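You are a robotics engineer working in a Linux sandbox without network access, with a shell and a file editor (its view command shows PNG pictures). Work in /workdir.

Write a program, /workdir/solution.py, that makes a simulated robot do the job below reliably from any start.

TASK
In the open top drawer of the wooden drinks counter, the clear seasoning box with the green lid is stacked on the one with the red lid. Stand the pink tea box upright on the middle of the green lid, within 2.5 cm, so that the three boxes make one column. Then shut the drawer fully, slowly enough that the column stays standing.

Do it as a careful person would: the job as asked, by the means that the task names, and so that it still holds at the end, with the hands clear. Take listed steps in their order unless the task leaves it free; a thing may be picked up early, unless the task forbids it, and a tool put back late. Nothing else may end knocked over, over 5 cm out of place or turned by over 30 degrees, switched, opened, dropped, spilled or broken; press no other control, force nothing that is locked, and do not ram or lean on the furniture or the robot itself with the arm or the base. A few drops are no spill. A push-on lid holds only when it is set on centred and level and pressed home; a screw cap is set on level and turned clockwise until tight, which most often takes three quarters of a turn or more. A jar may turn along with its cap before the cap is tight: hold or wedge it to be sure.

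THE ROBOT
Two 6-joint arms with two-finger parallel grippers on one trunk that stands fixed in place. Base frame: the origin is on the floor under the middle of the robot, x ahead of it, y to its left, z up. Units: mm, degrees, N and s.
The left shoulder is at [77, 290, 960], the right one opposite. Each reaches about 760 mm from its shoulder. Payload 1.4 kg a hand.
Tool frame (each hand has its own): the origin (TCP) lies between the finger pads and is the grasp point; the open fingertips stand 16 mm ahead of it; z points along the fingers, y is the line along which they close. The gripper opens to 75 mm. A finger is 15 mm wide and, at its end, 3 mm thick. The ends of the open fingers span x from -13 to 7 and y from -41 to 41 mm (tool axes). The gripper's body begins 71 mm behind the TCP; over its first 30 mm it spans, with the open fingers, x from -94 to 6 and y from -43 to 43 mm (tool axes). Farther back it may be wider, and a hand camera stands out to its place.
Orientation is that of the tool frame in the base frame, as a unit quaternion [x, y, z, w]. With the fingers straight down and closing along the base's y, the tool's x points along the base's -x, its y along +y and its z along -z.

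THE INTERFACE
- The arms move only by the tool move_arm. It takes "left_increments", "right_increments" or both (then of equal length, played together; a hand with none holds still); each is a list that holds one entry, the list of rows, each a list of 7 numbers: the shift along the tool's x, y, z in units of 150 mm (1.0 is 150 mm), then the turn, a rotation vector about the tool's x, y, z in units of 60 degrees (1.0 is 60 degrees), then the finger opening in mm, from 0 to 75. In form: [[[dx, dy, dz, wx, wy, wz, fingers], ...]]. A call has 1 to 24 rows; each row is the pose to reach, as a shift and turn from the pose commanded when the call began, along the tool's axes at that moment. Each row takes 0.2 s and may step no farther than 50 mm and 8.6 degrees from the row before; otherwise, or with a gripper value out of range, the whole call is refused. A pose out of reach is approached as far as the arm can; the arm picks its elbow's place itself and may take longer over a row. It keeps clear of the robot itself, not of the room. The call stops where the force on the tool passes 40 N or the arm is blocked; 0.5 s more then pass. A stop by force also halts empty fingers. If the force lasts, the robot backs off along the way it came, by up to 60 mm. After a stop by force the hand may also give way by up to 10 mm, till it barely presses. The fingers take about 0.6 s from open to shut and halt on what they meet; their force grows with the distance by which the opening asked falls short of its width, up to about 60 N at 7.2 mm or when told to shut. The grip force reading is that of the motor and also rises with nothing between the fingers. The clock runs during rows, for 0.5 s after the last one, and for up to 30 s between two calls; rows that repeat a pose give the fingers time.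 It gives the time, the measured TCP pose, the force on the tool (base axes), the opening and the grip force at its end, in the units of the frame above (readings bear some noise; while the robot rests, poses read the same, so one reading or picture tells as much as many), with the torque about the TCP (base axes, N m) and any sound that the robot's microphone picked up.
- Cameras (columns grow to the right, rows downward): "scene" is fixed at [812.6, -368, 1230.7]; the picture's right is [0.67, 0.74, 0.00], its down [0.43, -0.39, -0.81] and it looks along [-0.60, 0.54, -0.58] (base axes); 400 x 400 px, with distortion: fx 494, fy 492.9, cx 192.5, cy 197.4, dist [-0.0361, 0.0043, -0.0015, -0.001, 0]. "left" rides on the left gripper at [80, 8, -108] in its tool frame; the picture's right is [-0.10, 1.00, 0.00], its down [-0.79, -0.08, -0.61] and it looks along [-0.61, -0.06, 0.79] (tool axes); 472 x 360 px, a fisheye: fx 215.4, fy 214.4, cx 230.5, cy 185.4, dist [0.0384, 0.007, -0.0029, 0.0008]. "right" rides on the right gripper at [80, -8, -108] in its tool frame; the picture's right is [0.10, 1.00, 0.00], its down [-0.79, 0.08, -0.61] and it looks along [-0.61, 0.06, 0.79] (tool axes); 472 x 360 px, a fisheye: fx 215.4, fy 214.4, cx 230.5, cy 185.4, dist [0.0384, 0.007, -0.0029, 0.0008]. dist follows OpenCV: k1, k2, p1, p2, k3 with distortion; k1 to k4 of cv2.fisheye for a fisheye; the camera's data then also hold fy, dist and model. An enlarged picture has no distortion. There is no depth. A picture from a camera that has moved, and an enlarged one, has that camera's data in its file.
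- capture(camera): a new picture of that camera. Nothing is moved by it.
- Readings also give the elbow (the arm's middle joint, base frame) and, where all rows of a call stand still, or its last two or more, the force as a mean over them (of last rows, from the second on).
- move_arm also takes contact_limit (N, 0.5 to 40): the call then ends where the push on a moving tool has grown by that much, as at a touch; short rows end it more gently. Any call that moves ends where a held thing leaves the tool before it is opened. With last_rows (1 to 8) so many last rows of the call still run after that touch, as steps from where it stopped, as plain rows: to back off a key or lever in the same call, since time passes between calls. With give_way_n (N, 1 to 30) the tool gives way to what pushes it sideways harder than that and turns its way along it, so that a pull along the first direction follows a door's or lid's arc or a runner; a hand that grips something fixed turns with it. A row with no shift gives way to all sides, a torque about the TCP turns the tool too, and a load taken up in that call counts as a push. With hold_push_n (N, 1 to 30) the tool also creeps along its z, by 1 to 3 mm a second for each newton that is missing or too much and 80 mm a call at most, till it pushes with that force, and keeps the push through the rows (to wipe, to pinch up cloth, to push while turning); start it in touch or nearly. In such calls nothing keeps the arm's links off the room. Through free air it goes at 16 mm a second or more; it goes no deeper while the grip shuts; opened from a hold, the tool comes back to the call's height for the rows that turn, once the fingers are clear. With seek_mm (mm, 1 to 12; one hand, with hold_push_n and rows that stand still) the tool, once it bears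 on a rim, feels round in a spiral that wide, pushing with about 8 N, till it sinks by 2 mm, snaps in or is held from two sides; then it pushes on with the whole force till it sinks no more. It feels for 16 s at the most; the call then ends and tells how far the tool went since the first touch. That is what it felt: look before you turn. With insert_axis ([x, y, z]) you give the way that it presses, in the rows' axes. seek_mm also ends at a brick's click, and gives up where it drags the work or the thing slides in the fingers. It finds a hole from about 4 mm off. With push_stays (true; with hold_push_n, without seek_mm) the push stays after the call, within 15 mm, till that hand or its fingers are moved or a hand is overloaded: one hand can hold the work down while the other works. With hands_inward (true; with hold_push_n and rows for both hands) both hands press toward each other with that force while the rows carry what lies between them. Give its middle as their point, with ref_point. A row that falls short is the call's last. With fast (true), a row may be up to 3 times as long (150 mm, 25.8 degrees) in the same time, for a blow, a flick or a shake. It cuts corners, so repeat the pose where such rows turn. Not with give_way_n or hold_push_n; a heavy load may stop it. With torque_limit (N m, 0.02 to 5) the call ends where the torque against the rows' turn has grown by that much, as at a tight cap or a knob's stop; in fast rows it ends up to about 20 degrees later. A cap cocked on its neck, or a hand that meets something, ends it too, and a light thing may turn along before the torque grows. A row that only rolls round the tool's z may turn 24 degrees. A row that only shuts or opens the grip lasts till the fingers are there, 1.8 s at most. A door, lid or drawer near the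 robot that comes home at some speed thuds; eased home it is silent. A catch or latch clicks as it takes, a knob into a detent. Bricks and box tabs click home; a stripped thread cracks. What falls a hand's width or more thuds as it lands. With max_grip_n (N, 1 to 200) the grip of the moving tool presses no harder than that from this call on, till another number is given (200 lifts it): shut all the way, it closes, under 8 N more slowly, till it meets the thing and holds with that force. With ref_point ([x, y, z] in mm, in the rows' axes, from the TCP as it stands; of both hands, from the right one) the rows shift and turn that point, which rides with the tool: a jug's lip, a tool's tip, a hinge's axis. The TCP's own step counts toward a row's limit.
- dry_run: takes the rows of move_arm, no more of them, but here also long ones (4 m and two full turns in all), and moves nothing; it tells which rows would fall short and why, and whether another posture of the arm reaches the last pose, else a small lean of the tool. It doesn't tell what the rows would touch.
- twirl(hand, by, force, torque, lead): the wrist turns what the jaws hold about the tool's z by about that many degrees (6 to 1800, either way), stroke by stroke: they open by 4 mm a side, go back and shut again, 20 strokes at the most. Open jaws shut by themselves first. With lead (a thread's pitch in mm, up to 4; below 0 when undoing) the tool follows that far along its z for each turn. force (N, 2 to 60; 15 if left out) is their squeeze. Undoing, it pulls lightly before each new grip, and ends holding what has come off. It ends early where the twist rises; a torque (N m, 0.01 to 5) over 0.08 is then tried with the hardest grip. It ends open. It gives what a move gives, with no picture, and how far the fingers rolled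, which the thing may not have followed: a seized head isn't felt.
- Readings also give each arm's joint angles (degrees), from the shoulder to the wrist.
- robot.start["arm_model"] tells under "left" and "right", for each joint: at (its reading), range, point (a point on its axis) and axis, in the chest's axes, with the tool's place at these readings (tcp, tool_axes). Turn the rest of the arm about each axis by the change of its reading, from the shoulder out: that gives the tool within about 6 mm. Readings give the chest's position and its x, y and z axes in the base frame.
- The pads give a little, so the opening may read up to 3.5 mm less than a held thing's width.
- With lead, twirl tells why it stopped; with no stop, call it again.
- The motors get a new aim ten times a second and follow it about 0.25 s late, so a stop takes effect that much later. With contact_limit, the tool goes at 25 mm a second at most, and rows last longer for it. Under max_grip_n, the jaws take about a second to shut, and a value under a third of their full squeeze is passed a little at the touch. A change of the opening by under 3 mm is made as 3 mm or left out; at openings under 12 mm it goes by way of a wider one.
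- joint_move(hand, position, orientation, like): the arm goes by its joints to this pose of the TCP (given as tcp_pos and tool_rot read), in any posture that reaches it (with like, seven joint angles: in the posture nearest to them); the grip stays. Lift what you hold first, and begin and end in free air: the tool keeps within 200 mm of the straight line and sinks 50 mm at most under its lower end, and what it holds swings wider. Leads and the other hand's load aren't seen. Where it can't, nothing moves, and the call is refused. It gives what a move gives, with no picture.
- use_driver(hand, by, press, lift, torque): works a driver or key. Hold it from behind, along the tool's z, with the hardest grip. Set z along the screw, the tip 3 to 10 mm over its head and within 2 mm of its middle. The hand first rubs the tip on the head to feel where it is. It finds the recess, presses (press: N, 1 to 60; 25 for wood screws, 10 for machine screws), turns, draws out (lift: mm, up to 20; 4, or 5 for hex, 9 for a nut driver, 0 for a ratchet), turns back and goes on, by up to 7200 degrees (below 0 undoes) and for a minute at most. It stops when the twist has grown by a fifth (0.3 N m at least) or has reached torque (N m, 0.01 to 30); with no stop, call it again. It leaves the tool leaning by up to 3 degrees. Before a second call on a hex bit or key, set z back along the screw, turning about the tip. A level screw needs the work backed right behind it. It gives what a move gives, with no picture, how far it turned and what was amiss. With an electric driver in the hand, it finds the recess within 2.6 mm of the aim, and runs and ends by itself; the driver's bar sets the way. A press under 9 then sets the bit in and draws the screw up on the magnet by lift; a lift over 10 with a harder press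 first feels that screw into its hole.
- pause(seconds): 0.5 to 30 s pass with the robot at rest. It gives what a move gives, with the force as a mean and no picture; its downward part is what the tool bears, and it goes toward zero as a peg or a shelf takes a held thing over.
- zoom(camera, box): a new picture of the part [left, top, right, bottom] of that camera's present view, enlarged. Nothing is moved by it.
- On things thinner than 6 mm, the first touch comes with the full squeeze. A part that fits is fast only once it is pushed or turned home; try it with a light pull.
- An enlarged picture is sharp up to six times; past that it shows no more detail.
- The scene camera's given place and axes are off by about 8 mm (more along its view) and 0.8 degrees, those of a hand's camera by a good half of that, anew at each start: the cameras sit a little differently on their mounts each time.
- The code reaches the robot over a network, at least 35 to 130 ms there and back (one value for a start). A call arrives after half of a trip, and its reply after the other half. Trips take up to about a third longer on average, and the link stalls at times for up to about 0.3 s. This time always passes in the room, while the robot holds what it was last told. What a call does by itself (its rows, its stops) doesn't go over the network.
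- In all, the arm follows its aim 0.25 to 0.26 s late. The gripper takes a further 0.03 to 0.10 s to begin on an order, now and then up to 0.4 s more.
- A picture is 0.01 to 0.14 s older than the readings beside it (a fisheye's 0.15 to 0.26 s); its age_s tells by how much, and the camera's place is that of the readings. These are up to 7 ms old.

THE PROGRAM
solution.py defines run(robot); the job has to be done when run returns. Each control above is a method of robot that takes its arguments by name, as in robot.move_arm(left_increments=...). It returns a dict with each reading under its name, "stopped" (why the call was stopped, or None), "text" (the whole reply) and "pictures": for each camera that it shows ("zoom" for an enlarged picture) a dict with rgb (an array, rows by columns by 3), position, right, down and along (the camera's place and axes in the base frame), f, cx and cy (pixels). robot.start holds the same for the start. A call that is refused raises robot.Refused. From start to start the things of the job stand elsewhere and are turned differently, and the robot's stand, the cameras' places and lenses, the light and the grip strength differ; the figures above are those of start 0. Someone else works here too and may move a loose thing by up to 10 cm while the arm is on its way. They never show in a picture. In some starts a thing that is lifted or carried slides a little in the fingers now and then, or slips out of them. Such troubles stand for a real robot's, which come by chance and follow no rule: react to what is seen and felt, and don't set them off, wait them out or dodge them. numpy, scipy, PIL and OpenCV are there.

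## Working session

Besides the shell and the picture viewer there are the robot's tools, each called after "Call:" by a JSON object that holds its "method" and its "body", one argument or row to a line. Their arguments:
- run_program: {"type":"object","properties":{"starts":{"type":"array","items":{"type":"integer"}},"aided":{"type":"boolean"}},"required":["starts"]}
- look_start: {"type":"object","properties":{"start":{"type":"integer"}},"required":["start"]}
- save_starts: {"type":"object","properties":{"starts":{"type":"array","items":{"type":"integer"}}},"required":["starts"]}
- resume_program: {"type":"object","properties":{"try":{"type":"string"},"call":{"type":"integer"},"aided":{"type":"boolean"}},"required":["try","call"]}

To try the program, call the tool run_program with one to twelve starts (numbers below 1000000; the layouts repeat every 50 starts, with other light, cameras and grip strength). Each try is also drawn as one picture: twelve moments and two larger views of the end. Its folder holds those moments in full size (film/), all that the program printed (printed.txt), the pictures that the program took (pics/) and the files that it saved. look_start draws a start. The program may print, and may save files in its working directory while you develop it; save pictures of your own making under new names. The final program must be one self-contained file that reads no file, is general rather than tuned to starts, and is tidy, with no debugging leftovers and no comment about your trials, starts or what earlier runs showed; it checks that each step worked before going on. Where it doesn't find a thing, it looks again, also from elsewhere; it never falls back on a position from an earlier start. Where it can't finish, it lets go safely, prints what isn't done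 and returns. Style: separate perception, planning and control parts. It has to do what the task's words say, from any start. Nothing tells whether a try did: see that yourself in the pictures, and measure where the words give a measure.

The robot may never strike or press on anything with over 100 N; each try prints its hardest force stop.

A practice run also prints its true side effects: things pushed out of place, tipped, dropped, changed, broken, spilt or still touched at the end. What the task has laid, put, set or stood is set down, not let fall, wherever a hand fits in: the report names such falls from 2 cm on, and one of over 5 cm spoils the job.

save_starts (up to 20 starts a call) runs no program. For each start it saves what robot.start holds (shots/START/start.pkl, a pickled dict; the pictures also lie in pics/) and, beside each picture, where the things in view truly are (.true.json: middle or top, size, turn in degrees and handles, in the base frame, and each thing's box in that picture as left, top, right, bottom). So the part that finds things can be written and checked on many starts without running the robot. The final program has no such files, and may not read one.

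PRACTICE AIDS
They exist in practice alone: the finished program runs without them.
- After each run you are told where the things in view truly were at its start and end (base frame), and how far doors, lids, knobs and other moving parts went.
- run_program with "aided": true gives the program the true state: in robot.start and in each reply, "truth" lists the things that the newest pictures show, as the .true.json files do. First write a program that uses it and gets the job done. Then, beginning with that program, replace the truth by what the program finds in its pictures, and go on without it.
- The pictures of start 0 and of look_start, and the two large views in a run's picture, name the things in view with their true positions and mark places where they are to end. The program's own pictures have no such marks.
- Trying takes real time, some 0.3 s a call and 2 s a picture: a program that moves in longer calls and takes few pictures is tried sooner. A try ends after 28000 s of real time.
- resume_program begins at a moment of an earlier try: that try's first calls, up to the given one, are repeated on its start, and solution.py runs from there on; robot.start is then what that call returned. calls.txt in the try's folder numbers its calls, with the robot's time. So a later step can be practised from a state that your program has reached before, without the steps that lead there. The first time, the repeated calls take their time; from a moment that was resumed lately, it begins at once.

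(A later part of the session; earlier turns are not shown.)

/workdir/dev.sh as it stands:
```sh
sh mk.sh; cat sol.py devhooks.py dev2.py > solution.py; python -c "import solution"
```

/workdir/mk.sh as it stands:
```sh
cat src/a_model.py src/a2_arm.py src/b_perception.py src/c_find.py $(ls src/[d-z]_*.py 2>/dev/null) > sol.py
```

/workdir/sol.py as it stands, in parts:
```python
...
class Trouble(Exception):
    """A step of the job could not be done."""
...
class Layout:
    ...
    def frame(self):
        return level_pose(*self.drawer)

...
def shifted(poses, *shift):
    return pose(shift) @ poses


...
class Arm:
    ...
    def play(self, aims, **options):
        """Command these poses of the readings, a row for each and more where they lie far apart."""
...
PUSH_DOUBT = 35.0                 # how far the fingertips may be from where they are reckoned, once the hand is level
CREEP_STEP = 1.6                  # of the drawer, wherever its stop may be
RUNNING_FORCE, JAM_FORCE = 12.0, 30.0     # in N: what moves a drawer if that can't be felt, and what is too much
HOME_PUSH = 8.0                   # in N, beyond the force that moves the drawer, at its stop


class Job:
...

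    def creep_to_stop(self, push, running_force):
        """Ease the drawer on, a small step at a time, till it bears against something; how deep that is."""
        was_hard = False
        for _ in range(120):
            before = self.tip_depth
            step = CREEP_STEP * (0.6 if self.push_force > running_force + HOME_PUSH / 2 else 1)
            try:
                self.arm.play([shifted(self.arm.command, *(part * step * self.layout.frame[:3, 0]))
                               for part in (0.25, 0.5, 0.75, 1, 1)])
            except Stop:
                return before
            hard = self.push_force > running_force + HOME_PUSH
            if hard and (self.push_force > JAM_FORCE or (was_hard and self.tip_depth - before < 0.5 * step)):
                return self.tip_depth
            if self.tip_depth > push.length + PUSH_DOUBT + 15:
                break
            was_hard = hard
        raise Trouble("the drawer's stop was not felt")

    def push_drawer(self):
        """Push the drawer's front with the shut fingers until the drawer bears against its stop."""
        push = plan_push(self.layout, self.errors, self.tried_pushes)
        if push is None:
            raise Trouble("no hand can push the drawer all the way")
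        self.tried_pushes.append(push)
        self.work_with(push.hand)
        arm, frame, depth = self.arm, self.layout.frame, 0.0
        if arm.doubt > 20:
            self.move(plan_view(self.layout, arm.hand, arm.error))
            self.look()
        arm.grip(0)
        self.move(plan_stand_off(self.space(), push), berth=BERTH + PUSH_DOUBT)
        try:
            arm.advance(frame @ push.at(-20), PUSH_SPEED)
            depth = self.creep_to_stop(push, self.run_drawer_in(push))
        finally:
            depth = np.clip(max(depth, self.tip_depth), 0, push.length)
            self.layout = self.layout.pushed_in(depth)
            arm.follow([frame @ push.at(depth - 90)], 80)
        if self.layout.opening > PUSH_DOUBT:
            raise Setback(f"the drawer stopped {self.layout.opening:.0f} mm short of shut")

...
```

```bash
cd /workdir; python - <<'E'
p='src/f_job.py'; s=open(p).read()
old=s[s.index("    def creep_to_stop("):s.index("    def push_drawer(self):")]
new='''    def creep_to_stop(self, push, running_force):
        """Ease the drawer on, a small step at a time, till it bears against something; how deep that is."""
        resistance = 0.0
        for _ in range(120):
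            before = self.tip_depth
            step = CREEP_STEP * (0.6 if self.push_force > running_force + FIRM_PUSH else 1)
            try:
                self.arm.play([shifted(self.arm.command, *(part * step * self.layout.frame[:3, 0]))
                               for part in (0.25, 0.5, 0.75, 1, 1)])
            except Stop:
                return before
            excess = self.push_force - running_force
            stalled = excess > FIRM_PUSH and self.tip_depth - before < 0.7 * step
            resistance = resistance + excess if stalled else 0.0
            if resistance > HOME_PUSH or (excess > 2 * FIRM_PUSH and self.push_force > JAM_FORCE):
                return self.tip_depth
            if self.tip_depth > push.length + PUSH_DOUBT + 15:
                break
        raise Trouble("the drawer's stop was not felt")

'''
s=s.replace(old,new)
s=s.replace("HOME_PUSH = 8.0                   # in N, beyond the force that moves the drawer, at its stop\n",
"FIRM_PUSH = 4.0                   # in N, beyond the force that moves the drawer\nHOME_PUSH = 21.0                  # the sum of such excess, over steps in a row that stall, which tells its stop\n")
open(p,'w').write(s)
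E
sh mk.sh; cp sol.py solution.py; awk 'length>120' sol.py; python -m pyflakes solution.py 2>&1 | head; python -c "import solution"; grep -n "HOME_PUSH\|FIRM_PUSH" solution.py; cat src/a_model.py src/a2_arm.py
```

```text
python3.13: No module named pyflakes
1332:FIRM_PUSH = 4.0                   # in N, beyond the force that moves the drawer
1333:HOME_PUSH = 21.0                  # the sum of such excess, over steps in a row that stall, which tells its stop
1622:            step = CREEP_STEP * (0.6 if self.push_force > running_force + FIRM_PUSH else 1)
1629:            stalled = excess > FIRM_PUSH and self.tip_depth - before < 0.7 * step
1631:            if resistance > HOME_PUSH or (excess > 2 * FIRM_PUSH and self.push_force > JAM_FORCE):
"""Stand the pink tea box on the green-lidded seasoning box, then ease the drawer shut.

Parts: models (sizes of the things and of the hand), perception (edge fits of those
models to pictures), planning (reach and clearance), control (moves) and the job.

Lengths are in mm, angles in degrees, poses are 4 x 4 matrices. The drawer frame has its
origin on the floor under the middle of the open drawer's front face, u (x) the way that
the drawer shuts, v (y) to its left and z up.
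"""
import copy
import itertools
from dataclasses import dataclass, field, replace

import cv2
import numpy as np
from scipy.spatial.transform import Rotation


class Trouble(Exception):
    """A step of the job could not be done."""


class Setback(Trouble):
    """A step went wrong in a way that a fresh look and a new plan may mend."""


class Stop(Setback):
    """The robot broke a move off."""


# ======================================================================================
# Models
# ======================================================================================

TEA_SIZE = (130.0, 65.0, 75.0)    # length, width and height when it stands upright
TEA_WEIGHT = 1.9                  # in N
FLOOR_FRICTION = 0.45             # of the tea box in the drawer
LID_SIZE = (93.0, 70.5, 3.0)
LID_TOP = 714.5
FLOOR = 574.0                     # of the drawer
PANEL_THICK, PANEL_HALF, PANEL_FOOT, PANEL_TOP = 13.5, 181.0, 563.0, 791.0
INNER_HALF, WALL_THICK, WALL_TOP, DRAWER_DEPTH = 169.3, 5.7, 773.5, 440.0
INNER_FRONT = PANEL_THICK + WALL_THICK
WORKTOP_UNDER, WORKTOP_TOP, OVERHANG = 808.0, 840.0, 20.5

OPEN = 75.0                       # gap of the open fingers
TIP = 16.0                        # fingertips ahead of the TCP
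# Outline of the open finger on the tool's +y side, as the hand's camera sees it.
FINGER_OUTER = ((6, 41.3, 12), (6, 43.4, 0), (6, 45.9, -12), (6, 53.5, -30), (6, 60.6, -47), (6, 62.5, -58))
FINGER_INNER = ((4, 37.8, 15), (-6.5, 37.5, 12), (-23.4, 38, -7), (-50, 40.7, -30))


def pose(position=(0, 0, 0), axes=None):
    matrix = np.eye(4)
    matrix[:3, 3] = position
    if axes is not None:
        matrix[:3, :3] = axes
    return matrix


def turn(*vector):
    """Rotation matrix of a rotation vector."""
    return cv2.Rodrigues(np.radians(np.array(vector, float)))[0]


def turn_vector(axes):
    return Rotation.from_matrix(axes).as_rotvec(degrees=True)


def level_pose(x, y, yaw, z=0.0):
    return pose((x, y, z), turn(0, 0, yaw))


def inverse(matrix):
    return pose(-matrix[:3, 3] @ matrix[:3, :3], matrix[:3, :3].T)


def transform(matrix, points):
    return np.asarray(points, float) @ matrix[:3, :3].T + matrix[:3, 3]


def nudged(poses, change):
    """The poses shifted by change[:3] and turned about their own origins by change[3:]."""
    result = poses.copy()
    result[..., :3, 3] += change[:3]
    result[..., :3, :3] = turn(*change[3:]) @ poses[..., :3, :3]
    return result


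def grid(*choices):
    """All combinations of these choices, one in each row."""
    return np.array(list(itertools.product(*choices)), float)


def wrap(angle, period=360.0):
    return (angle + period / 2) % period - period / 2


@dataclass
class Block:
    """A cuboid: the pose of its middle and its half sizes."""
    pose: np.ndarray
    half: np.ndarray

    @staticmethod
    def spanning(xs, ys, zs):
        ends = np.array([xs, ys, zs], float)
        return Block(pose(ends.mean(1)), np.abs(ends[:, 1] - ends[:, 0]) / 2)

    def moved(self, matrix):
        return Block(matrix @ self.pose, self.half)

    def corners(self):
        return transform(self.pose, grid((-1, 1), (-1, 1), (-1, 1)) * self.half)

    def distance(self, points):
        """Signed distance of points from the surface."""
        beyond = np.abs((points - self.pose[:3, 3]) @ self.pose[:3, :3]) - self.half
        return np.linalg.norm(np.maximum(beyond, 0), axis=-1) + np.minimum(beyond.max(-1), 0)

    def entry(self, rays):
        """Multiple of each ray from the origin at which it enters the block, or inf."""
        eye = -self.pose[:3, 3] @ self.pose[:3, :3]
        slope = 1 / (rays @ self.pose[:3, :3] + 1e-12)
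        low, high = (-self.half - eye) * slope, (self.half - eye) * slope
        enter, leave = np.minimum(low, high).max(-1), np.maximum(low, high).min(-1)
        return np.where((enter < leave) & (enter > 0), enter, np.inf)


@dataclass
class Layout:
    """What is known of the drawer and of the things in it."""
    drawer: np.ndarray                # x, y, yaw of the drawer frame in the base frame
    opening: float                    # how far the drawer stands out
    lid: np.ndarray = None            # u, v, yaw of the green lid
    tea: np.ndarray = None            # u, v, yaw of the tea box, if it rests somewhere
    tea_size: tuple = TEA_SIZE        # its length, width and height as it lies
    tea_foot: float = FLOOR

    @property
    def frame(self):
        return level_pose(*self.drawer)

    @property
    def tea_on_lid(self):
        return self.tea is not None and self.tea_foot == LID_TOP

    def pushed_in(self, distance):
        return replace(self, drawer=self.drawer + distance * self.frame[:3, 0], opening=self.opening - distance)

    def blocks(self):
        """All known bodies by name, in the drawer frame."""
        outer, edge = INNER_HALF + WALL_THICK, self.opening - OVERHANG
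        sides, heights = (PANEL_THICK, DRAWER_DEPTH), (PANEL_FOOT, WALL_TOP)
        blocks = {
            "panel": Block.spanning((0, PANEL_THICK), (-PANEL_HALF, PANEL_HALF), (PANEL_FOOT, PANEL_TOP)),
            "front": Block.spanning((PANEL_THICK, INNER_FRONT), (-outer, outer), heights),
            "left wall": Block.spanning(sides, (INNER_HALF, outer), heights),
            "right wall": Block.spanning(sides, (-outer, -INNER_HALF), heights),
            "floor": Block.spanning(sides, (-outer, outer), (PANEL_FOOT, FLOOR)),
            "worktop": Block.spanning((edge, edge + 500), (-450, 450), (WORKTOP_UNDER, WORKTOP_TOP)),
        }
        if self.lid is not None:
            half, under = np.array(LID_SIZE) / 2, LID_TOP - LID_SIZE[2]
            blocks["lid"] = Block(level_pose(*self.lid, under + half[2]), half)
            blocks["stack"] = Block(level_pose(*self.lid, (under + FLOOR) / 2),
                                    np.array([half[0], half[1], (under - FLOOR) / 2]))
        if self.tea is not None:
            half = np.array(self.tea_size) / 2
            blocks["tea"] = Block(level_pose(*self.tea, self.tea_foot + half[2]), half)
        return blocks


SHOULDERS = {"left": (60.0, 300.0, 960.0), "right": (60.0, -300.0, 960.0)}
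JOINT_RANGES = np.array([(-148, 173), (-88, 118), (2, 175), (-88, 88), (2, 178), (-118, 118)], float)
SHOULDER_LINK, UPPER_ARM, FOREARM, FOREARM_BEND, WRIST_LINK = 20.0, 264.0, 252.2, 13.76, 74.0
STIFFNESS = np.array((1400, 1400, 1400, 175, 175, 175))        # of the joints, in N mm per degree
FRICTION_LAG = np.array((0.25, 0.65, 0.4, 0.25, 0.2, 0.2))      # by which the moving joints trail their command
WRIST, HAND_CAMERA = np.array((-44.0, 0.0, -166.2)), np.array((84.0, 0.0, -113.0))      # in the tool frame
BEAM = Block.spanning((-130, 130), (-420, 420), (820, 890))     # of the robot, in the base frame
TRUNK = Block.spanning((-110, 110), (-110, 110), (0, 1500))
CAMERA_GUARD = 56.0                                             # that the robot keeps between that camera and the beam
# Sections (z, least x, outer y) through the open finger; x ends at 7 and y begins at OPEN / 2.
FINGER_SECTIONS = ((16, -8, 41), (8, -13, 42), (0, -18, 43.5), (-12, -30, 46), (-22, -42, 50), (-32, -56, 54.5),
                   (-45, -96, 61), (-58, -96, 62.5), (-72, -96, 62.5), (-86, -96, 62.5))


class Posture:
    """Where the joints of an arm lie for tool poses in the base frame, and by what margin it can take them."""

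    def __init__(self, hand, tools):
        side, shoulder = (1 if hand == "left" else -1), np.array(SHOULDERS[hand])
        x, y, z, self.tcp = (tools[..., :3, column] for column in range(4))
        wrist = self.tcp + tools[..., :3, :3] @ WRIST
        swing = np.arctan2((wrist - shoulder)[..., 1], (wrist - shoulder)[..., 0])
        out = np.stack([np.cos(swing), np.sin(swing), 0 * swing], -1)
        up = np.broadcast_to((0.0, 0.0, 1.0), out.shape)
        across = np.cross(up, out)

        def dot(a, b):
            return (a * b).sum(-1)

        def slanted(angle):
            return np.sin(angle)[..., None] * out + np.cos(angle)[..., None] * up

        pitch = np.arctan2(-dot(z, out), -z[..., 2])
        motor = slanted(pitch + np.pi / 2)
        knuckle, root = wrist + WRIST_LINK * slanted(pitch), shoulder + SHOULDER_LINK * out
        span = np.linalg.norm(knuckle - root, axis=-1)
        lift = np.arctan2(dot(knuckle - root, out), (knuckle - root)[..., 2]) - np.arccos(
            np.clip((UPPER_ARM ** 2 + span ** 2 - FOREARM ** 2) / (2 * UPPER_ARM * span), -1, 1))
        bend = np.radians(180 + FOREARM_BEND) - np.arccos(
            np.clip((UPPER_ARM ** 2 + FOREARM ** 2 - span ** 2) / (2 * UPPER_ARM * FOREARM), -1, 1))
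        joints = np.degrees(np.stack([
            -side * swing, lift, bend, pitch + np.pi - lift - bend,
            np.pi / 2 + side * np.arcsin(np.clip(dot(z, across), -1, 1)),
            side * np.arctan2(-dot(y, motor), -dot(x, motor))], -1))
        self.margin = np.min([np.minimum(joints - JOINT_RANGES[:, 0], JOINT_RANGES[:, 1] - joints).min(-1),
                              (UPPER_ARM + FOREARM - span) / 2,
                              (BEAM.distance(self.tcp + tools[..., :3, :3] @ HAND_CAMERA) - CAMERA_GUARD) / 2], 0)
        self.pivots = (root - SHOULDER_LINK * out, root, root + UPPER_ARM * slanted(lift), knuckle, wrist, wrist)
        self.axes = (up, across, across, across, motor, z)

    def balls(self):
        """Middles and radii of balls that cover the forearm and the wrist."""
        (elbow, knuckle, wrist), motor = self.pivots[2:5], self.axes[4]
        balls = [(wrist + reach * motor, 38.0) for reach in (0, 35, 66)]
        balls += [((knuckle + wrist) / 2 + 50 * motor, 30.0)]
        balls += [(knuckle + part * (elbow - knuckle), 42.0) for part in np.linspace(0, 1, 7)]
        return np.stack([middle for middle, _ in balls], -2), np.array([radius for _, radius in balls])

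    def overshoot(self, way, force, point):
        """The motion by which the command has to pass the tool as it moves this way and pushes at a point."""
        pivots, axes = np.array(self.pivots), np.array(self.axes)
        per_joint = np.c_[np.radians(np.cross(axes, self.tcp - pivots)), axes].T
        torques = (np.cross(point - pivots, force) * axes).sum(1)
        turning = np.linalg.lstsq(per_joint, way, rcond=None)[0] / max(np.linalg.norm(way), 1e-6)
        motion = np.eye(4)
        for pivot, axis, angle in zip(pivots, axes, torques / STIFFNESS + FRICTION_LAG * np.tanh(30 * turning)):
            motion = motion @ pose(pivot, turn(*(angle * axis))) @ pose(-pivot)
        return motion


def hand_balls(hand, gap):
    """Middles and radii of balls that cover a hand, in its tool frame."""
    points = []
    for z, back, outer in FINGER_SECTIONS:
        for x in np.linspace(back, 7, 2 + int((7 - back) / 18)):
            points += [(x, side * (y + (gap - OPEN) / 2), z, 0) for y in (OPEN / 2, outer) for side in (-1, 1)]
    points += itertools.product(np.linspace(-94, 6, 6), (-43, 0, 43), (-71, -101), (0,))
    points += [(WRIST[0], 0, z, 34) for z in (-110, -140, -175)]
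    aside = 8 if hand == "left" else -8
    points += [(HAND_CAMERA[0], aside, HAND_CAMERA[2], 20)] + [(x, aside, -125, 9) for x in (0, 20, 40, 60)]
    points = np.array(points, float)
    return points[:, :3], points[:, 3]
```

```bash
cd /workdir; cat src/b_perception.py
```

```text
# ======================================================================================
# Perception
# ======================================================================================

# The colour by which each body stands out, and the least step in it that counts as an edge.
COLOUR_OF = {"panel": "wood", "lid": "green", "tea": "pink", "left wall": "light",
             "right wall": "light", "worktop": "not wood", "fingers": "dark"}
LEAST_STEP = {"wood": 0.07, "not wood": 0.07, "green": 0.06, "pink": 0.018, "light": 0.05, "dark": 0.07}


class View:
    """A picture with its lens, its colour maps and the part that the hand leaves free."""

    def __init__(self, picture):
        left, _, right = np.linalg.svd(np.array([picture["right"], picture["down"], picture["along"]]).T)
        self.pose = pose(picture["position"], left @ right)
        self.focal = np.array([picture["f"], picture.get("fy", picture["f"])])
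        self.middle = np.array([picture["cx"], picture["cy"]])
        self.fisheye = picture.get("model") == "fisheye"
        self.dist = np.array(picture.get("dist", np.zeros(5)), float)
        self.rgb = picture["rgb"]
        red, green, blue = cv2.GaussianBlur(self.rgb.astype(np.float32), (0, 0), 0.8).transpose(2, 0, 1)
        bright = (red + green + blue) / 3 + 12
        self.free = np.zeros(bright.shape, np.uint8)
        self.free[2:-2, 2:-2] = 1
        if self.fisheye:
            rows, columns = np.indices(bright.shape)
            self.free[np.hypot(columns - self.middle[0], rows - self.middle[1]) > 1.05 * self.focal[0]] = 0
        magenta, warm = ((red + blue) / 2 - green) / bright, (red - blue) / bright
        washed_out = 1.5 * np.clip((red - 235) / 15, 0, 1) * np.maximum(magenta, 0)         # by overexposure
        magenta -= np.median(magenta[self.free > 0])
        warm -= np.percentile(warm[self.free > 0], 35)
        self.magenta = magenta + washed_out
        wood = np.clip(warm, 0, 0.9) * np.clip((0.2 - np.abs(magenta + 0.03)) / 0.08, 0, 1)
        self.maps = {"pink": np.clip(magenta, -0.02, 0.22), "green": np.clip(-magenta, 0.03, 0.8),
                     "wood": wood, "not wood": -wood, "light": np.log(bright), "dark": -np.log(bright)}

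    def pixels(self, points):
        """Pixels of points given in the camera's frame."""
        k = self.dist
        if self.fisheye:
            radius = np.hypot(points[..., 0], points[..., 1]) + 1e-9
            angle = np.arctan2(radius, points[..., 2])
            square = angle * angle
            bent = angle * (1 + square * (k[0] + square * (k[1] + square * (k[2] + square * k[3]))))
            flat = points[..., :2] * (bent / radius)[..., None]
        else:
            flat = points[..., :2] / np.maximum(points[..., 2:], 1e-3)
            square = np.minimum((flat * flat).sum(-1, keepdims=True), 2.0)
            flat = flat * (1 + square * (k[0] + square * k[1]) + 2 * (flat @ k[[3, 2]])[..., None]) + square * k[[3, 2]]
        return flat * self.focal + self.middle

    def rays(self, pixels):
        """Directions in the camera's frame of these pixels."""
        flat = (np.asarray(pixels, float) - self.middle) / self.focal
        guess = flat.copy()
        for _ in range(5):
            radius = np.linalg.norm(guess, axis=-1, keepdims=True) + 1e-9
            rays = np.concatenate([guess, radius / np.tan(radius) if self.fisheye else radius ** 0], -1)
            guess += flat - (self.pixels(rays) - self.middle) / self.focal
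        return rays

    @staticmethod
    def sample(image, pixels):
        places = np.clip(pixels, -9, 2000).astype(np.float32).reshape(pixels.shape[0], -1, 2)
        return cv2.remap(image, places, None, cv2.INTER_LINEAR,
                         borderMode=cv2.BORDER_REPLICATE).reshape(pixels.shape[:-1])

    def shows(self, pixels):
        return self.sample(self.free, pixels) > 0

    def share(self, colour):
        """How surely each pixel has the colour of the lid, the tea box or the wood (0 to 1)."""
        if colour == "green":
            return np.clip((-self.magenta - 0.22) / 0.1, 0, 1)
        if colour == "pink":
            return np.clip((self.magenta - 0.055) / 0.04, 0, 1) * (self.magenta < 0.4)
        return np.clip((self.maps["wood"] - 0.22) / 0.2, 0, 1)

    def mask_hand(self, mount, gap):
        """Mark the fingers and the hand, given the camera's pose in the tool frame."""
        shift = (0, (gap - OPEN) / 2, 0)
        finger = np.vstack([FINGER_INNER[::-1], [(2, 39, TIP + 1)], FINGER_OUTER, [(6, 62, -75), (-60, 30, -75)]])
        finger = finger + shift
        body = [(6, -60, -60), (6, 60, -60), (6, 60, -72), (6, 35, -140), (6, -35, -140), (6, -60, -72)]
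        for polygon in (finger, finger * (1, -1, 1), np.array(body, float)):
            self.mask(transform(inverse(mount), polygon))

    def mask(self, polygon):
        """Mark what a polygon, given in the camera's frame, hides."""
        dense = np.linspace(polygon, np.roll(polygon, -1, 0), 6, axis=1).reshape(-1, 3)
        covered = cv2.fillPoly(np.zeros_like(self.free), [self.pixels(dense).round().astype(np.int32)], 1)
        reach = 2 * int(self.focal[0] / 50) + 1
        self.free[cv2.dilate(covered, np.ones((reach, reach), np.uint8)) > 0] = 0

    def mask_block(self, block):
        for face in ((0, 1, 3, 2), (4, 5, 7, 6), (0, 1, 5, 4), (2, 3, 7, 6), (0, 2, 6, 4), (1, 3, 7, 5)):
            self.mask(block.corners()[list(face)])


def block_edges(name, block):
    """Edges of a block to look for: (start, end, a point on their inner side), in its own frame."""
    eye, half = inverse(block.pose)[:3, 3], block.half
    if name.endswith("wall"):
        if eye[2] < half[2] + 25:
            return []
        return [(half * (-1, side, 1), half * (0.3, side, 1), half * (0, 0, 1)) for side in (-1, 1)]
    if name == "worktop":
        return [(half * (-1, -1, -1), half * (-1, 1, -1), half * (-1, 0, 1))]
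    edges = []
    for along in range(3):
        first, second = (along + 1) % 3, (along + 2) % 3
        for a, b in itertools.product((-1, 1), repeat=2):
            if (a * eye[first] > half[first]) != (b * eye[second] > half[second]):
                ends = np.zeros((2, 3))
                ends[:, first], ends[:, second], ends[:, along] = a, b, (-1, 1)
                edges.append((*(ends * half), np.zeros(3)))
    if name == "panel" and eye[0] > half[0] and eye[2] > half[2]:
        rim = np.array([half[0], INNER_HALF, half[2] - PANEL_TOP + WALL_TOP])
        edges.append((rim * (1, -1, 1), rim, half * (0, 0, 1)))
    return edges


def finger_edges():
    edges = []
    for side in ((1, 1, 1), (1, -1, 1)):
        for line, inward in ((FINGER_OUTER, (0, -5, 0)), (FINGER_INNER, (0, 5, 0))):
            line = np.array(line, float)
            edges += [(a * side, b * side, (a + inward) * side) for a, b in zip(line, line[1:])]
        edges.append((np.array((6, 38.3, TIP)) * side, np.array((6, 40.3, TIP)) * side, np.array((6, 39, 0)) * side))
    return edges


class Outline:
    """Points along the visible edges of blocks that are given in the camera's frame."""

    def __init__(self, view, blocks):
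        self.view = view
        self.points, pixels, normals, weights, names = {}, [], [], [], []
        for name, block in blocks.items():
            if name not in COLOUR_OF:
                continue
            edges = finger_edges() if name == "fingers" else block_edges(name, block)
            if not edges:
                continue
            local, step, inner = self._along(edges, 2.0 if name == "fingers" else 4.0)
            points = transform(block.pose, local)
            at = view.pixels(points)
            tangent = view.pixels(transform(block.pose, local + step)) - at
            spacing = np.linalg.norm(tangent, axis=1) + 1e-9
            normal = tangent[:, ::-1] * (1, -1) / spacing[:, None]
            inward = view.pixels(transform(block.pose, local + 0.02 * inner)) - at
            normal *= -np.sign((inward * normal).sum(1))[:, None]
            seen = (points[:, 2] > 5) & view.shows(at) & (spacing > 0.5)
            for other, obstacle in blocks.items():
                if other not in (name, "fingers"):
                    seen &= obstacle.entry(points) > 1 - 4 / np.linalg.norm(points, axis=1)
            if seen.any():
                self.points[name] = local[seen]
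                pixels.append(at[seen])
                normals.append(normal[seen])
                weights.append(np.minimum(spacing[seen] / 8, 1))
                names += [name] * seen.sum()
        self.names = np.array(names)
        if names:
            self.pixels, self.normals, self.weights = np.vstack(pixels), np.vstack(normals), np.hstack(weights)

    @staticmethod
    def _along(edges, spacing):
        points, steps, inner = [], [], []
        for start, end, inside in edges:
            count = max(1, int(np.linalg.norm(end - start) / spacing))
            step = (end - start) / count
            points.append(start + step * (np.arange(count) + 0.5)[:, None])
            steps.append(np.tile(step, (count, 1)))
            inner.append(inside - points[-1])
        return np.vstack(points), np.vstack(steps), np.vstack(inner)

    def placed(self, blocks):
        return np.vstack([transform(blocks[name].pose, local) for name, local in self.points.items()])

    def contrast(self, inner, outer):
        """Fall of each point's colour from inner to outer pixels, in its least steps."""
        fall = np.zeros(inner.shape[:-1])
        for name in self.points:
            own, colour = self.names == name, COLOUR_OF[name]
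            image = self.view.maps[colour]
            fall[own] = (View.sample(image, inner[own]) - View.sample(image, outer[own])) / LEAST_STEP[colour]
        return fall * (self.view.shows(inner) & self.view.shows(outer))

    def search(self, radius):
        """Offset along its normal of the picture's edge at each point; nan where there is none."""
        offsets = np.arange(-radius - 0.5, radius + 0.6, 0.5)
        normal = self.normals[:, None]
        line = self.pixels[:, None] + offsets[:, None] * normal
        aside = normal[..., ::-1] * (1.5, -1.5)
        fall = sum(self.contrast(line + k * aside - normal, line + k * aside + normal) for k in (-1, 0, 1)) / 3
        before, peak, after = fall[:, :-2], fall[:, 1:-1], fall[:, 2:]
        merit = np.where((peak >= before) & (peak > after) & (peak > 1), peak, 0)
        best = np.argmax(merit * np.exp(-(offsets[1:-1] / radius) ** 2), axis=1)
        rows = np.arange(len(best))
        before, peak, after = before[rows, best], peak[rows, best], after[rows, best]
        fine = 0.25 * (before - after) / np.minimum(before - 2 * peak + after, -1e-9)
        return np.where(merit[rows, best] > 0, offsets[1:-1][best] + fine, np.nan)


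@dataclass
class Fit:
    """Fitted values, and for each body the edge length (px) due to be seen and the part that was."""
    values: np.ndarray
    due: dict = field(default_factory=dict)
    found: dict = field(default_factory=dict)

    @property
    def total(self):
        return sum(self.found.values())

    def support(self, name):
        return self.found.get(name, 0.0) / max(self.due.get(name, 0.0), 1.0)

    def confirms(self, name, least=0.6):
        return self.found.get(name, 0.0) > 50 and self.support(name) > least

    def denies(self, name, least=0.6):
        return self.due.get(name, 0.0) > 80 and self.support(name) < least


def fit_edges(view, scene, spread, radii, start=None):
    """Values near zero (by spread) for which the blocks of scene(values) lie on the picture's edges."""
    spread = np.array(spread, float)
    values = np.zeros(len(spread)) if start is None else np.array(start, float)
    loose = np.flatnonzero(spread)
    for radius in radii:
        blocks = scene(values)
        outline = Outline(view, blocks)
        if not outline.points:
            return Fit(values)
        offsets = outline.search(radius)
        hit = np.isfinite(offsets)
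        slopes = np.zeros((len(offsets), len(loose)))
        for column, index in enumerate(loose):
            changed = values + 0.01 * (np.arange(len(values)) == index)
            moved = view.pixels(outline.placed(scene(changed))) - outline.pixels
            slopes[:, column] = (moved * outline.normals).sum(1) / 0.01
        slopes, prior, step = slopes[hit], spread[loose] ** -2, np.zeros(len(loose))
        for scale in np.geomspace(radius, max(0.7, radius / 4), 5):
            weights = outline.weights[hit] / (1 + ((offsets[hit] - slopes @ step) / scale) ** 2) ** 2
            step = np.linalg.solve(slopes.T @ (slopes * weights[:, None]) + np.diag(prior),
                                   slopes.T @ (weights * offsets[hit]) - prior * values[loose])
        values[loose] += step
    fit, outline = Fit(values), Outline(view, scene(values))
    if outline.points:
        close = np.abs(outline.search(3)) < 2.0
        for name in outline.points:
            lengths = 8 * outline.weights * (outline.names == name)
            fit.due[name], fit.found[name] = lengths.sum(), lengths[close].sum()
    return fit


def find_mount(picture, tool):
    """Pose of a hand's camera in its tool frame, from the outline of the open fingers."""
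    view = View(picture)
    given = inverse(tool) @ view.pose

    def scene(values):
        return {"fingers": Block(inverse(nudged(given, values)), np.zeros(3))}

    spread = (3, 3, 3, 0.4, 0.4, 0.4)
    fits = [fit_edges(view, scene, spread, (8, 6, 4, 3, 2), (0, y, z, 0, 0, 0))
            for y, z in ((0, 0), (-4, -3), (4, -3), (-4, 3), (4, 3))]
    best = max(fits, key=lambda fit: fit.support("fingers"))
    return nudged(given, best.values) if best.confirms("fingers") else None
```

```bash
cd /workdir; cat src/c_find.py
```

```text
def seen_from(camera, layout):
    """The layout's blocks in the frame of a camera that stands at this pose in the base frame."""
    into = inverse(camera) @ layout.frame
    return {name: block.moved(into) for name, block in layout.blocks().items()}


def drawer_candidates(view, camera, count=6):
    """Likely drawer poses: a wooden strip at the panel's height, with the green lid behind it."""
    cell, reach = 4.0, 100
    xs, ys = np.meshgrid(np.arange(-100, 1100, cell), np.arange(-800, 800, cell))

    def plan(colour, height):
        points = transform(inverse(camera), np.stack([xs, ys, np.full(xs.shape, height)], -1))
        pixels = view.pixels(points)
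        seen = view.shows(pixels) & (points[..., 2] > 0)
        return (View.sample(view.share(colour), pixels) * seen).astype(np.float32), seen.astype(np.float32)

    wood, seen = plan("wood", PANEL_TOP)
    wood -= 0.5 * seen
    green = cv2.blur(plan("green", LID_TOP)[0], (13, 13))
    green = np.minimum(2 * cv2.dilate(green, np.ones((45, 45), np.uint8)), 1)
    dx, dy = np.meshgrid(*[np.arange(-reach, reach + 1) * cell] * 2)
    found = []
    for yaw in range(-110, 111, 3):
        cos, sin = np.cos(np.radians(yaw)), np.sin(np.radians(yaw))
        u, v = cos * dx + sin * dy, np.abs(cos * dy - sin * dx)
        strip = (u >= 0) & (u <= PANEL_THICK)
        regions = ((1.0, strip & (v < PANEL_HALF)), (-0.3, strip & (v > PANEL_HALF + 8) & (v < PANEL_HALF + 40)),
                   (-0.6, (u > 28) & (u < 50) & (v < INNER_HALF)), (-0.4, (u > 50) & (u < 230) & (v < 130)))
        kernel = sum(weight * region / region.sum() for weight, region in regions).astype(np.float32)
        score = cv2.filter2D(wood, -1, kernel, borderType=cv2.BORDER_CONSTANT)
        score += 0.5 * np.roll(green, (-round(140 * sin / cell), -round(140 * cos / cell)), (0, 1))
        score[(np.hypot(xs, ys) > 750) | (xs * cos + ys * sin < 50)] = -9
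        best = np.unravel_index(score.argmax(), score.shape)
        found.append((score[best], np.array([xs[best], ys[best], yaw], float)))
    chosen = []
    for _, drawer in sorted(found, key=lambda item: -item[0]):
        if all(np.hypot(*(drawer - other)[:2]) > 25 or abs(drawer[2] - other[2]) > 5 for other in chosen):
            chosen.append(drawer)
    return chosen[:count]


def fits_in_drawer(block, slack):
    corners = block.corners()
    return np.abs(corners[:, 1]).max() < INNER_HALF + slack and corners[:, 0].min() > INNER_FRONT - slack


def search_block(view, camera, layout, name, size, foot):
    """The place (u, v, yaw) at which a block of this size best covers the colour of the lid or the tea box, or None."""
    into, half = inverse(camera) @ layout.frame, np.array(size) / 2
    eye = inverse(into)
    share = view.share(COLOUR_OF[name]) * view.free
    pixels = np.argwhere(view.free[::2, ::2])[:, ::-1] * 2
    rays, votes = view.rays(pixels), 2 * share[pixels[:, 1], pixels[:, 0]] - 1
    others = [block for other, block in seen_from(camera, layout).items()
              if other not in (name, "floor") and not (name == "lid" and other == "stack")]
    hidden_from = np.min([block.entry(rays) for block in others], axis=0)
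    downward = rays @ eye[:3, :3].T
    depth = (foot + 1.5 * half[2] - eye[2, 3]) / np.minimum(downward[:, 2], -1e-3)
    spots = eye[:2, 3] + downward[:, :2] * depth[:, None]
    inside = (np.abs(spots[:, 1]) < INNER_HALF + 25) & (np.abs(spots[:, 0] - 200) < 210) & (depth > 0)
    labels = cv2.connectedComponents((share > 0.5).astype(np.uint8))[1][pixels[:, 1], pixels[:, 0]]
    areas = np.bincount(labels[inside & (labels > 0)], minlength=1)
    best = (15, None)
    for label in [label for label in np.argsort(-areas)[:2] if areas[label] > 25]:
        middle = spots[inside & (labels == label)].mean(0)
        near = np.flatnonzero(np.linalg.norm(spots - middle, axis=1) < 170)
        thinning = 1 + len(near) // 1200
        near = near[::thinning]

        def score(place):
            block = Block(level_pose(*place, foot + half[2]), half)
            if not fits_in_drawer(block, 14):
                return -np.inf
            return thinning * votes[near][block.moved(into).entry(rays[near]) < hidden_from[near]].sum()

        steps = (-36, -18, 0, 18, 36)
        place = max((np.array([*(middle + (du, dv)), yaw]) for du in steps for dv in steps
                     for yaw in range(-90, 90, 15)), key=score)
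        for step in (8, 4, 4, 2):
            place = max((place + step * np.array(way) * (1, 1, 0.7)
                         for way in itertools.product((0, -1, 1), repeat=3)), key=score)
        if score(place) > best[0]:
            best = (score(place), place)
    return best[1]


def contrast_after(view, blocks, motions, weights, across):
    """Mean contrast across the outlines of the blocks after each of these motions in the camera's frame."""
    outline = Outline(view, blocks)
    if not outline.points:
        return np.zeros(len(motions))
    moved = view.pixels(np.einsum("kij,nj->nki", motions[:, :3, :3], outline.placed(blocks)) + motions[:, :3, 3])
    step = across * outline.normals[:, None]
    weights = outline.weights * np.array([weights.get(name, 0.0) for name in outline.names])
    return weights @ np.clip(outline.contrast(moved - step, moved + step), -4, 4) / max(weights.sum(), 1e-6)


def aim_camera(view, camera, layout):
    """The camera's pose turned, by some degrees, so that the drawer's outlines fit roughly."""
    turns = grid(range(-7, 8), range(-7, 8), range(-6, 7, 2))
    motions = np.array([pose(axes=turn(*-vector)) for vector in turns])
    weights = {"lid": 1, "tea": 1, "panel": 1, "left wall": 0.2, "right wall": 0.2, "worktop": 0.2}
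    score = contrast_after(view, seen_from(camera, layout), motions, weights, 0.015 * view.focal[0])
    return camera @ pose(axes=turn(*turns[np.argmax(score - 0.002 * (turns ** 2).sum(1))]))


def best_shift(view, camera, layout, shifts, names):
    """Of the shifts (u, v, yaw) in the drawer frame, the one that lays the named bodies best on the picture."""
    into = inverse(camera) @ layout.frame
    motions = into @ np.array([level_pose(*shift) for shift in shifts]) @ inverse(into)
    return shifts[contrast_after(view, seen_from(camera, layout), motions, dict.fromkeys(names, 1), 2.0).argmax()]


def refine(view, camera, layout, camera_spread, drawer_spread=(0, 0, 0), opening_spread=2.0, thing_spread=2.0,
           radii=(8, 6, 4, 3, 2.5)):
    """Camera pose and layout, adjusted within their spreads to the edges in the picture."""
    def changed(values):
        return nudged(camera, values[:6]), replace(
            layout, drawer=layout.drawer + values[6:9], opening=layout.opening + values[9],
            lid=None if layout.lid is None else layout.lid + values[10:13],
            tea=None if layout.tea is None else layout.tea + values[13:16])

    spread = np.r_[np.repeat(camera_spread, 3), drawer_spread, opening_spread,
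                   np.array([1, 1, 0.7]) * thing_spread, np.array([2, 2, 1.5]) * thing_spread]
    fit = fit_edges(view, lambda values: seen_from(*changed(values)), spread, radii)
    return (*changed(fit.values), fit)


def settle(view, camera, layout, spread, thing_spread):
    """Like refine, with a wider search where that fits badly, and with care for the panel's parallel edges."""
    def best(tries):
        return max(tries, key=lambda result: result[2].total)

    aimed, found, fit = result = refine(view, camera, layout, spread, thing_spread=thing_spread)
    if fit.denies("tea") or fit.denies("lid"):
        aimed, found, fit = result = best([result, refine(view, camera, layout, spread, thing_spread=thing_spread,
                                                          radii=(18, 14, 10, 8, 6, 4, 3, 2.5))])
    if fit.denies("panel", 0.8) and fit.total > 400:
        pivot = layout.frame @ layout.blocks()["lid"].pose
        swung = [pivot @ pose(axes=turn(0, angle, 0)) @ inverse(pivot) @ aimed for angle in (0, -2, 2, -4, 4, -7, 7)]
        aimed = best([refine(view, start, layout, spread, opening_spread=0, thing_spread=0) for start in swung])[0]
        result = refine(view, aimed, layout, spread, thing_spread=0.5)
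    return result


def find_lid(view, camera, layout):
    """The layout with the green lid where its colour is, or without a lid."""
    bare = replace(layout, tea=None, lid=None)
    return replace(layout, lid=search_block(view, camera, bare, "lid", LID_SIZE, LID_TOP - LID_SIZE[2]))


def find_tea(view, camera, layout):
    """The layout with the tea box where and how it best fits the picture, or without one."""
    length, width, height = TEA_SIZE
    guesses = [(1, layout)] if layout.tea is not None else []
    for size, foot, likelihood in ((TEA_SIZE, FLOOR, 1), (TEA_SIZE, LID_TOP, 1),
                                   ((length, height, width), FLOOR, 0.85), ((height, width, length), FLOOR, 0.85)):
        place = search_block(view, camera, layout, "tea", size, foot)
        if place is not None and (foot == FLOOR or np.linalg.norm((place - layout.lid)[:2]) < 60):
            guesses.append((likelihood, replace(layout, tea=place, tea_size=size, tea_foot=foot)))
    best = (0, replace(layout, tea=None))
    for likelihood, guess in guesses:
        _, found, fit = refine(view, camera, guess, (2, 0.5), thing_spread=3)
        merit = likelihood * fit.found.get("tea", 0) * fit.support("tea")
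        if fit.confirms("tea", 0.55) and fits_in_drawer(found.blocks()["tea"], 7) and merit > best[0]:
            best = (merit, found)
    return best[1]


def find_drawer(view, camera, spread, hints=()):
    """The layout from one picture and perhaps some hints at the drawer's pose, or None."""
    best = (-np.inf, None, None)
    for drawer in [*hints, *drawer_candidates(view, camera)]:
        layout = Layout(drawer, 300.0)
        for steps in ((range(-27, 28, 3), (0,), range(-6, 7)), ((-2, 0, 2), range(-120, 121, 3), (-1, 0, 1))):
            shift = best_shift(view, camera, layout, list(itertools.product(*steps)),
                               ("panel", "left wall", "right wall")[:1 if len(steps[1]) == 1 else 3])
            layout = Layout(np.r_[transform(layout.frame, (*shift[:2], 0))[:2], layout.drawer[2] + shift[2]], 300.0)
        layout = find_lid(view, camera, layout)
        if layout.lid is None:
            continue
        aimed, layout, fit = refine(view, camera, layout, spread, (20, 20, 4), 0, 10, (10, 8, 6, 4, 3, 2.5))
        merit = fit.total - 0.3 * sum(fit.due.values())
        walled = fit.confirms("left wall", 0.7) or fit.confirms("right wall", 0.7)
        if walled and fit.confirms("panel") and fit.confirms("lid", 0.75) and merit > best[0]:
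            best = (merit, aimed, layout)
    return best[2] and find_tea(view, best[1], find_opening(view, *best[1:]))


def find_opening(view, camera, layout):
    """The layout with the worktop's edge where the picture has it."""
    shifts = [(shift, 0, 0) for shift in sorted(range(-120, 121, 2), key=abs)]
    moved = replace(layout, opening=layout.opening + best_shift(view, camera, layout, shifts, ("worktop",))[0])
    _, moved, fit = refine(view, camera, moved, (0, 0), thing_spread=0)
    return moved if fit.confirms("worktop", 0.15) else layout


def track(view, camera, layout, doubt, afresh):
    """A hand camera's pose and the layout, brought up to date by its picture; or None if that doesn't fit.

    The tea box is searched for if afresh is set, and both it and the lid are if they have left their places.
    """
    def lid_gone(fit):
        return fit.denies("lid") and not layout.tea_on_lid and camera[2, 3] > LID_TOP + 70

    known = replace(layout, tea=None) if afresh and not layout.tea_on_lid else layout
    if doubt > 20:
        camera = aim_camera(view, camera, known)
    spread = (max(doubt / 2, 4), max(doubt / 15, 1))
    aimed, found, fit = settle(view, camera, known, spread, 2 if afresh else 0.5)
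    if known.tea is not None and (fit.denies("tea") or lid_gone(fit)):
        afresh = True
        aimed, found, fit = refine(view, camera, replace(known, tea=None), spread, thing_spread=0.5)
    if lid_gone(fit):
        aimed, bare, _ = refine(view, camera, replace(found, lid=None), spread)
        found = find_tea(view, aimed, replace(bare, lid=layout.lid)) if afresh else bare
        if not found.tea_on_lid:
            aimed, found, fit = refine(view, aimed, find_lid(view, aimed, bare), (4, 1), thing_spread=4)
            if not fit.confirms("lid"):
                return None
    if afresh:
        aimed, found, fit = refine(view, aimed, find_tea(view, aimed, found), (3, 0.7))
    return (aimed, found) if fit.total > max(120, 0.5 * sum(fit.due.values())) else None


def stays_behind(view, camera, layout, shift):
    """Whether the tea box is seen at its old place rather than shifted by this much along the drawer's floor."""
    fits = [refine(view, camera, replace(layout, tea=layout.tea + (*(part * shift[:2]), 0)), (2, 1), thing_spread=1)[2]
            for part in (0, 1)]
    return fits[0].support("tea") > fits[1].support("tea") + 0.1


def find_held(view, mount, held, panel):
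    """The tea box in the tool frame, where it may have slid or swung between the fingers; or None.

    The drawer's front panel, given in the camera's frame, may hide a part of it.
    """
    view = copy.copy(view)
    pixels = np.argwhere(view.free)[:, ::-1]
    near_panel = np.isfinite(Block(panel.pose, panel.half + 12).entry(view.rays(pixels)))
    hidden = np.zeros_like(view.free)
    hidden[view.free > 0] = near_panel & (view.share("wood")[view.free > 0] > 0.3)
    view.free = view.free & ~cv2.dilate(hidden, np.ones((7, 7), np.uint8))
    rows, columns = np.argwhere(view.free[::6, ::6]).T * 6
    rays, spread = view.rays(np.c_[columns, rows]), np.array((8, 1, 8, 0.7, 8, 0.7))

    def covers(box):
        return np.isfinite(box.moved(inverse(mount)).entry(rays))

    view.magenta = view.magenta - np.clip(np.median(view.magenta[rows, columns][~covers(held)]), -0.04, 0)
    votes = 2 * view.share("pink")[rows, columns] - 1

    def merit(box):
        oddness = np.minimum((difference(box.pose, held.pose) / spread) ** 2, 12).sum()
        return votes[covers(box)].sum() / max(votes[votes > 0].sum(), 200) - 0.005 * oddness

    def fitted(guess):
        def slid(change):
            return Block(nudged(guess.pose, change), held.half)

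        fit = fit_edges(view, lambda change: {"tea": slid(change).moved(inverse(mount))}, spread, (12, 8, 6, 4, 3))
        return slid(fit.values), fit

    guesses = [held.moved(pose((x, 0, z), turn(0, swing, 0)))
               for x, z, swing in grid(range(-24, 25, 8), range(-8, 33, 8), range(-104, 105, 8))]
    box, fit = max(map(fitted, [held] + sorted(guesses, key=merit)[-4:]),
                   key=lambda found: merit(found[0]) + 0.2 * found[1].support("tea"))
    return box if fit.confirms("tea", 0.5) and fit.found["tea"] > 200 else None
```

```bash
cd /workdir; sh dev.sh
```

```text
(no output)
```

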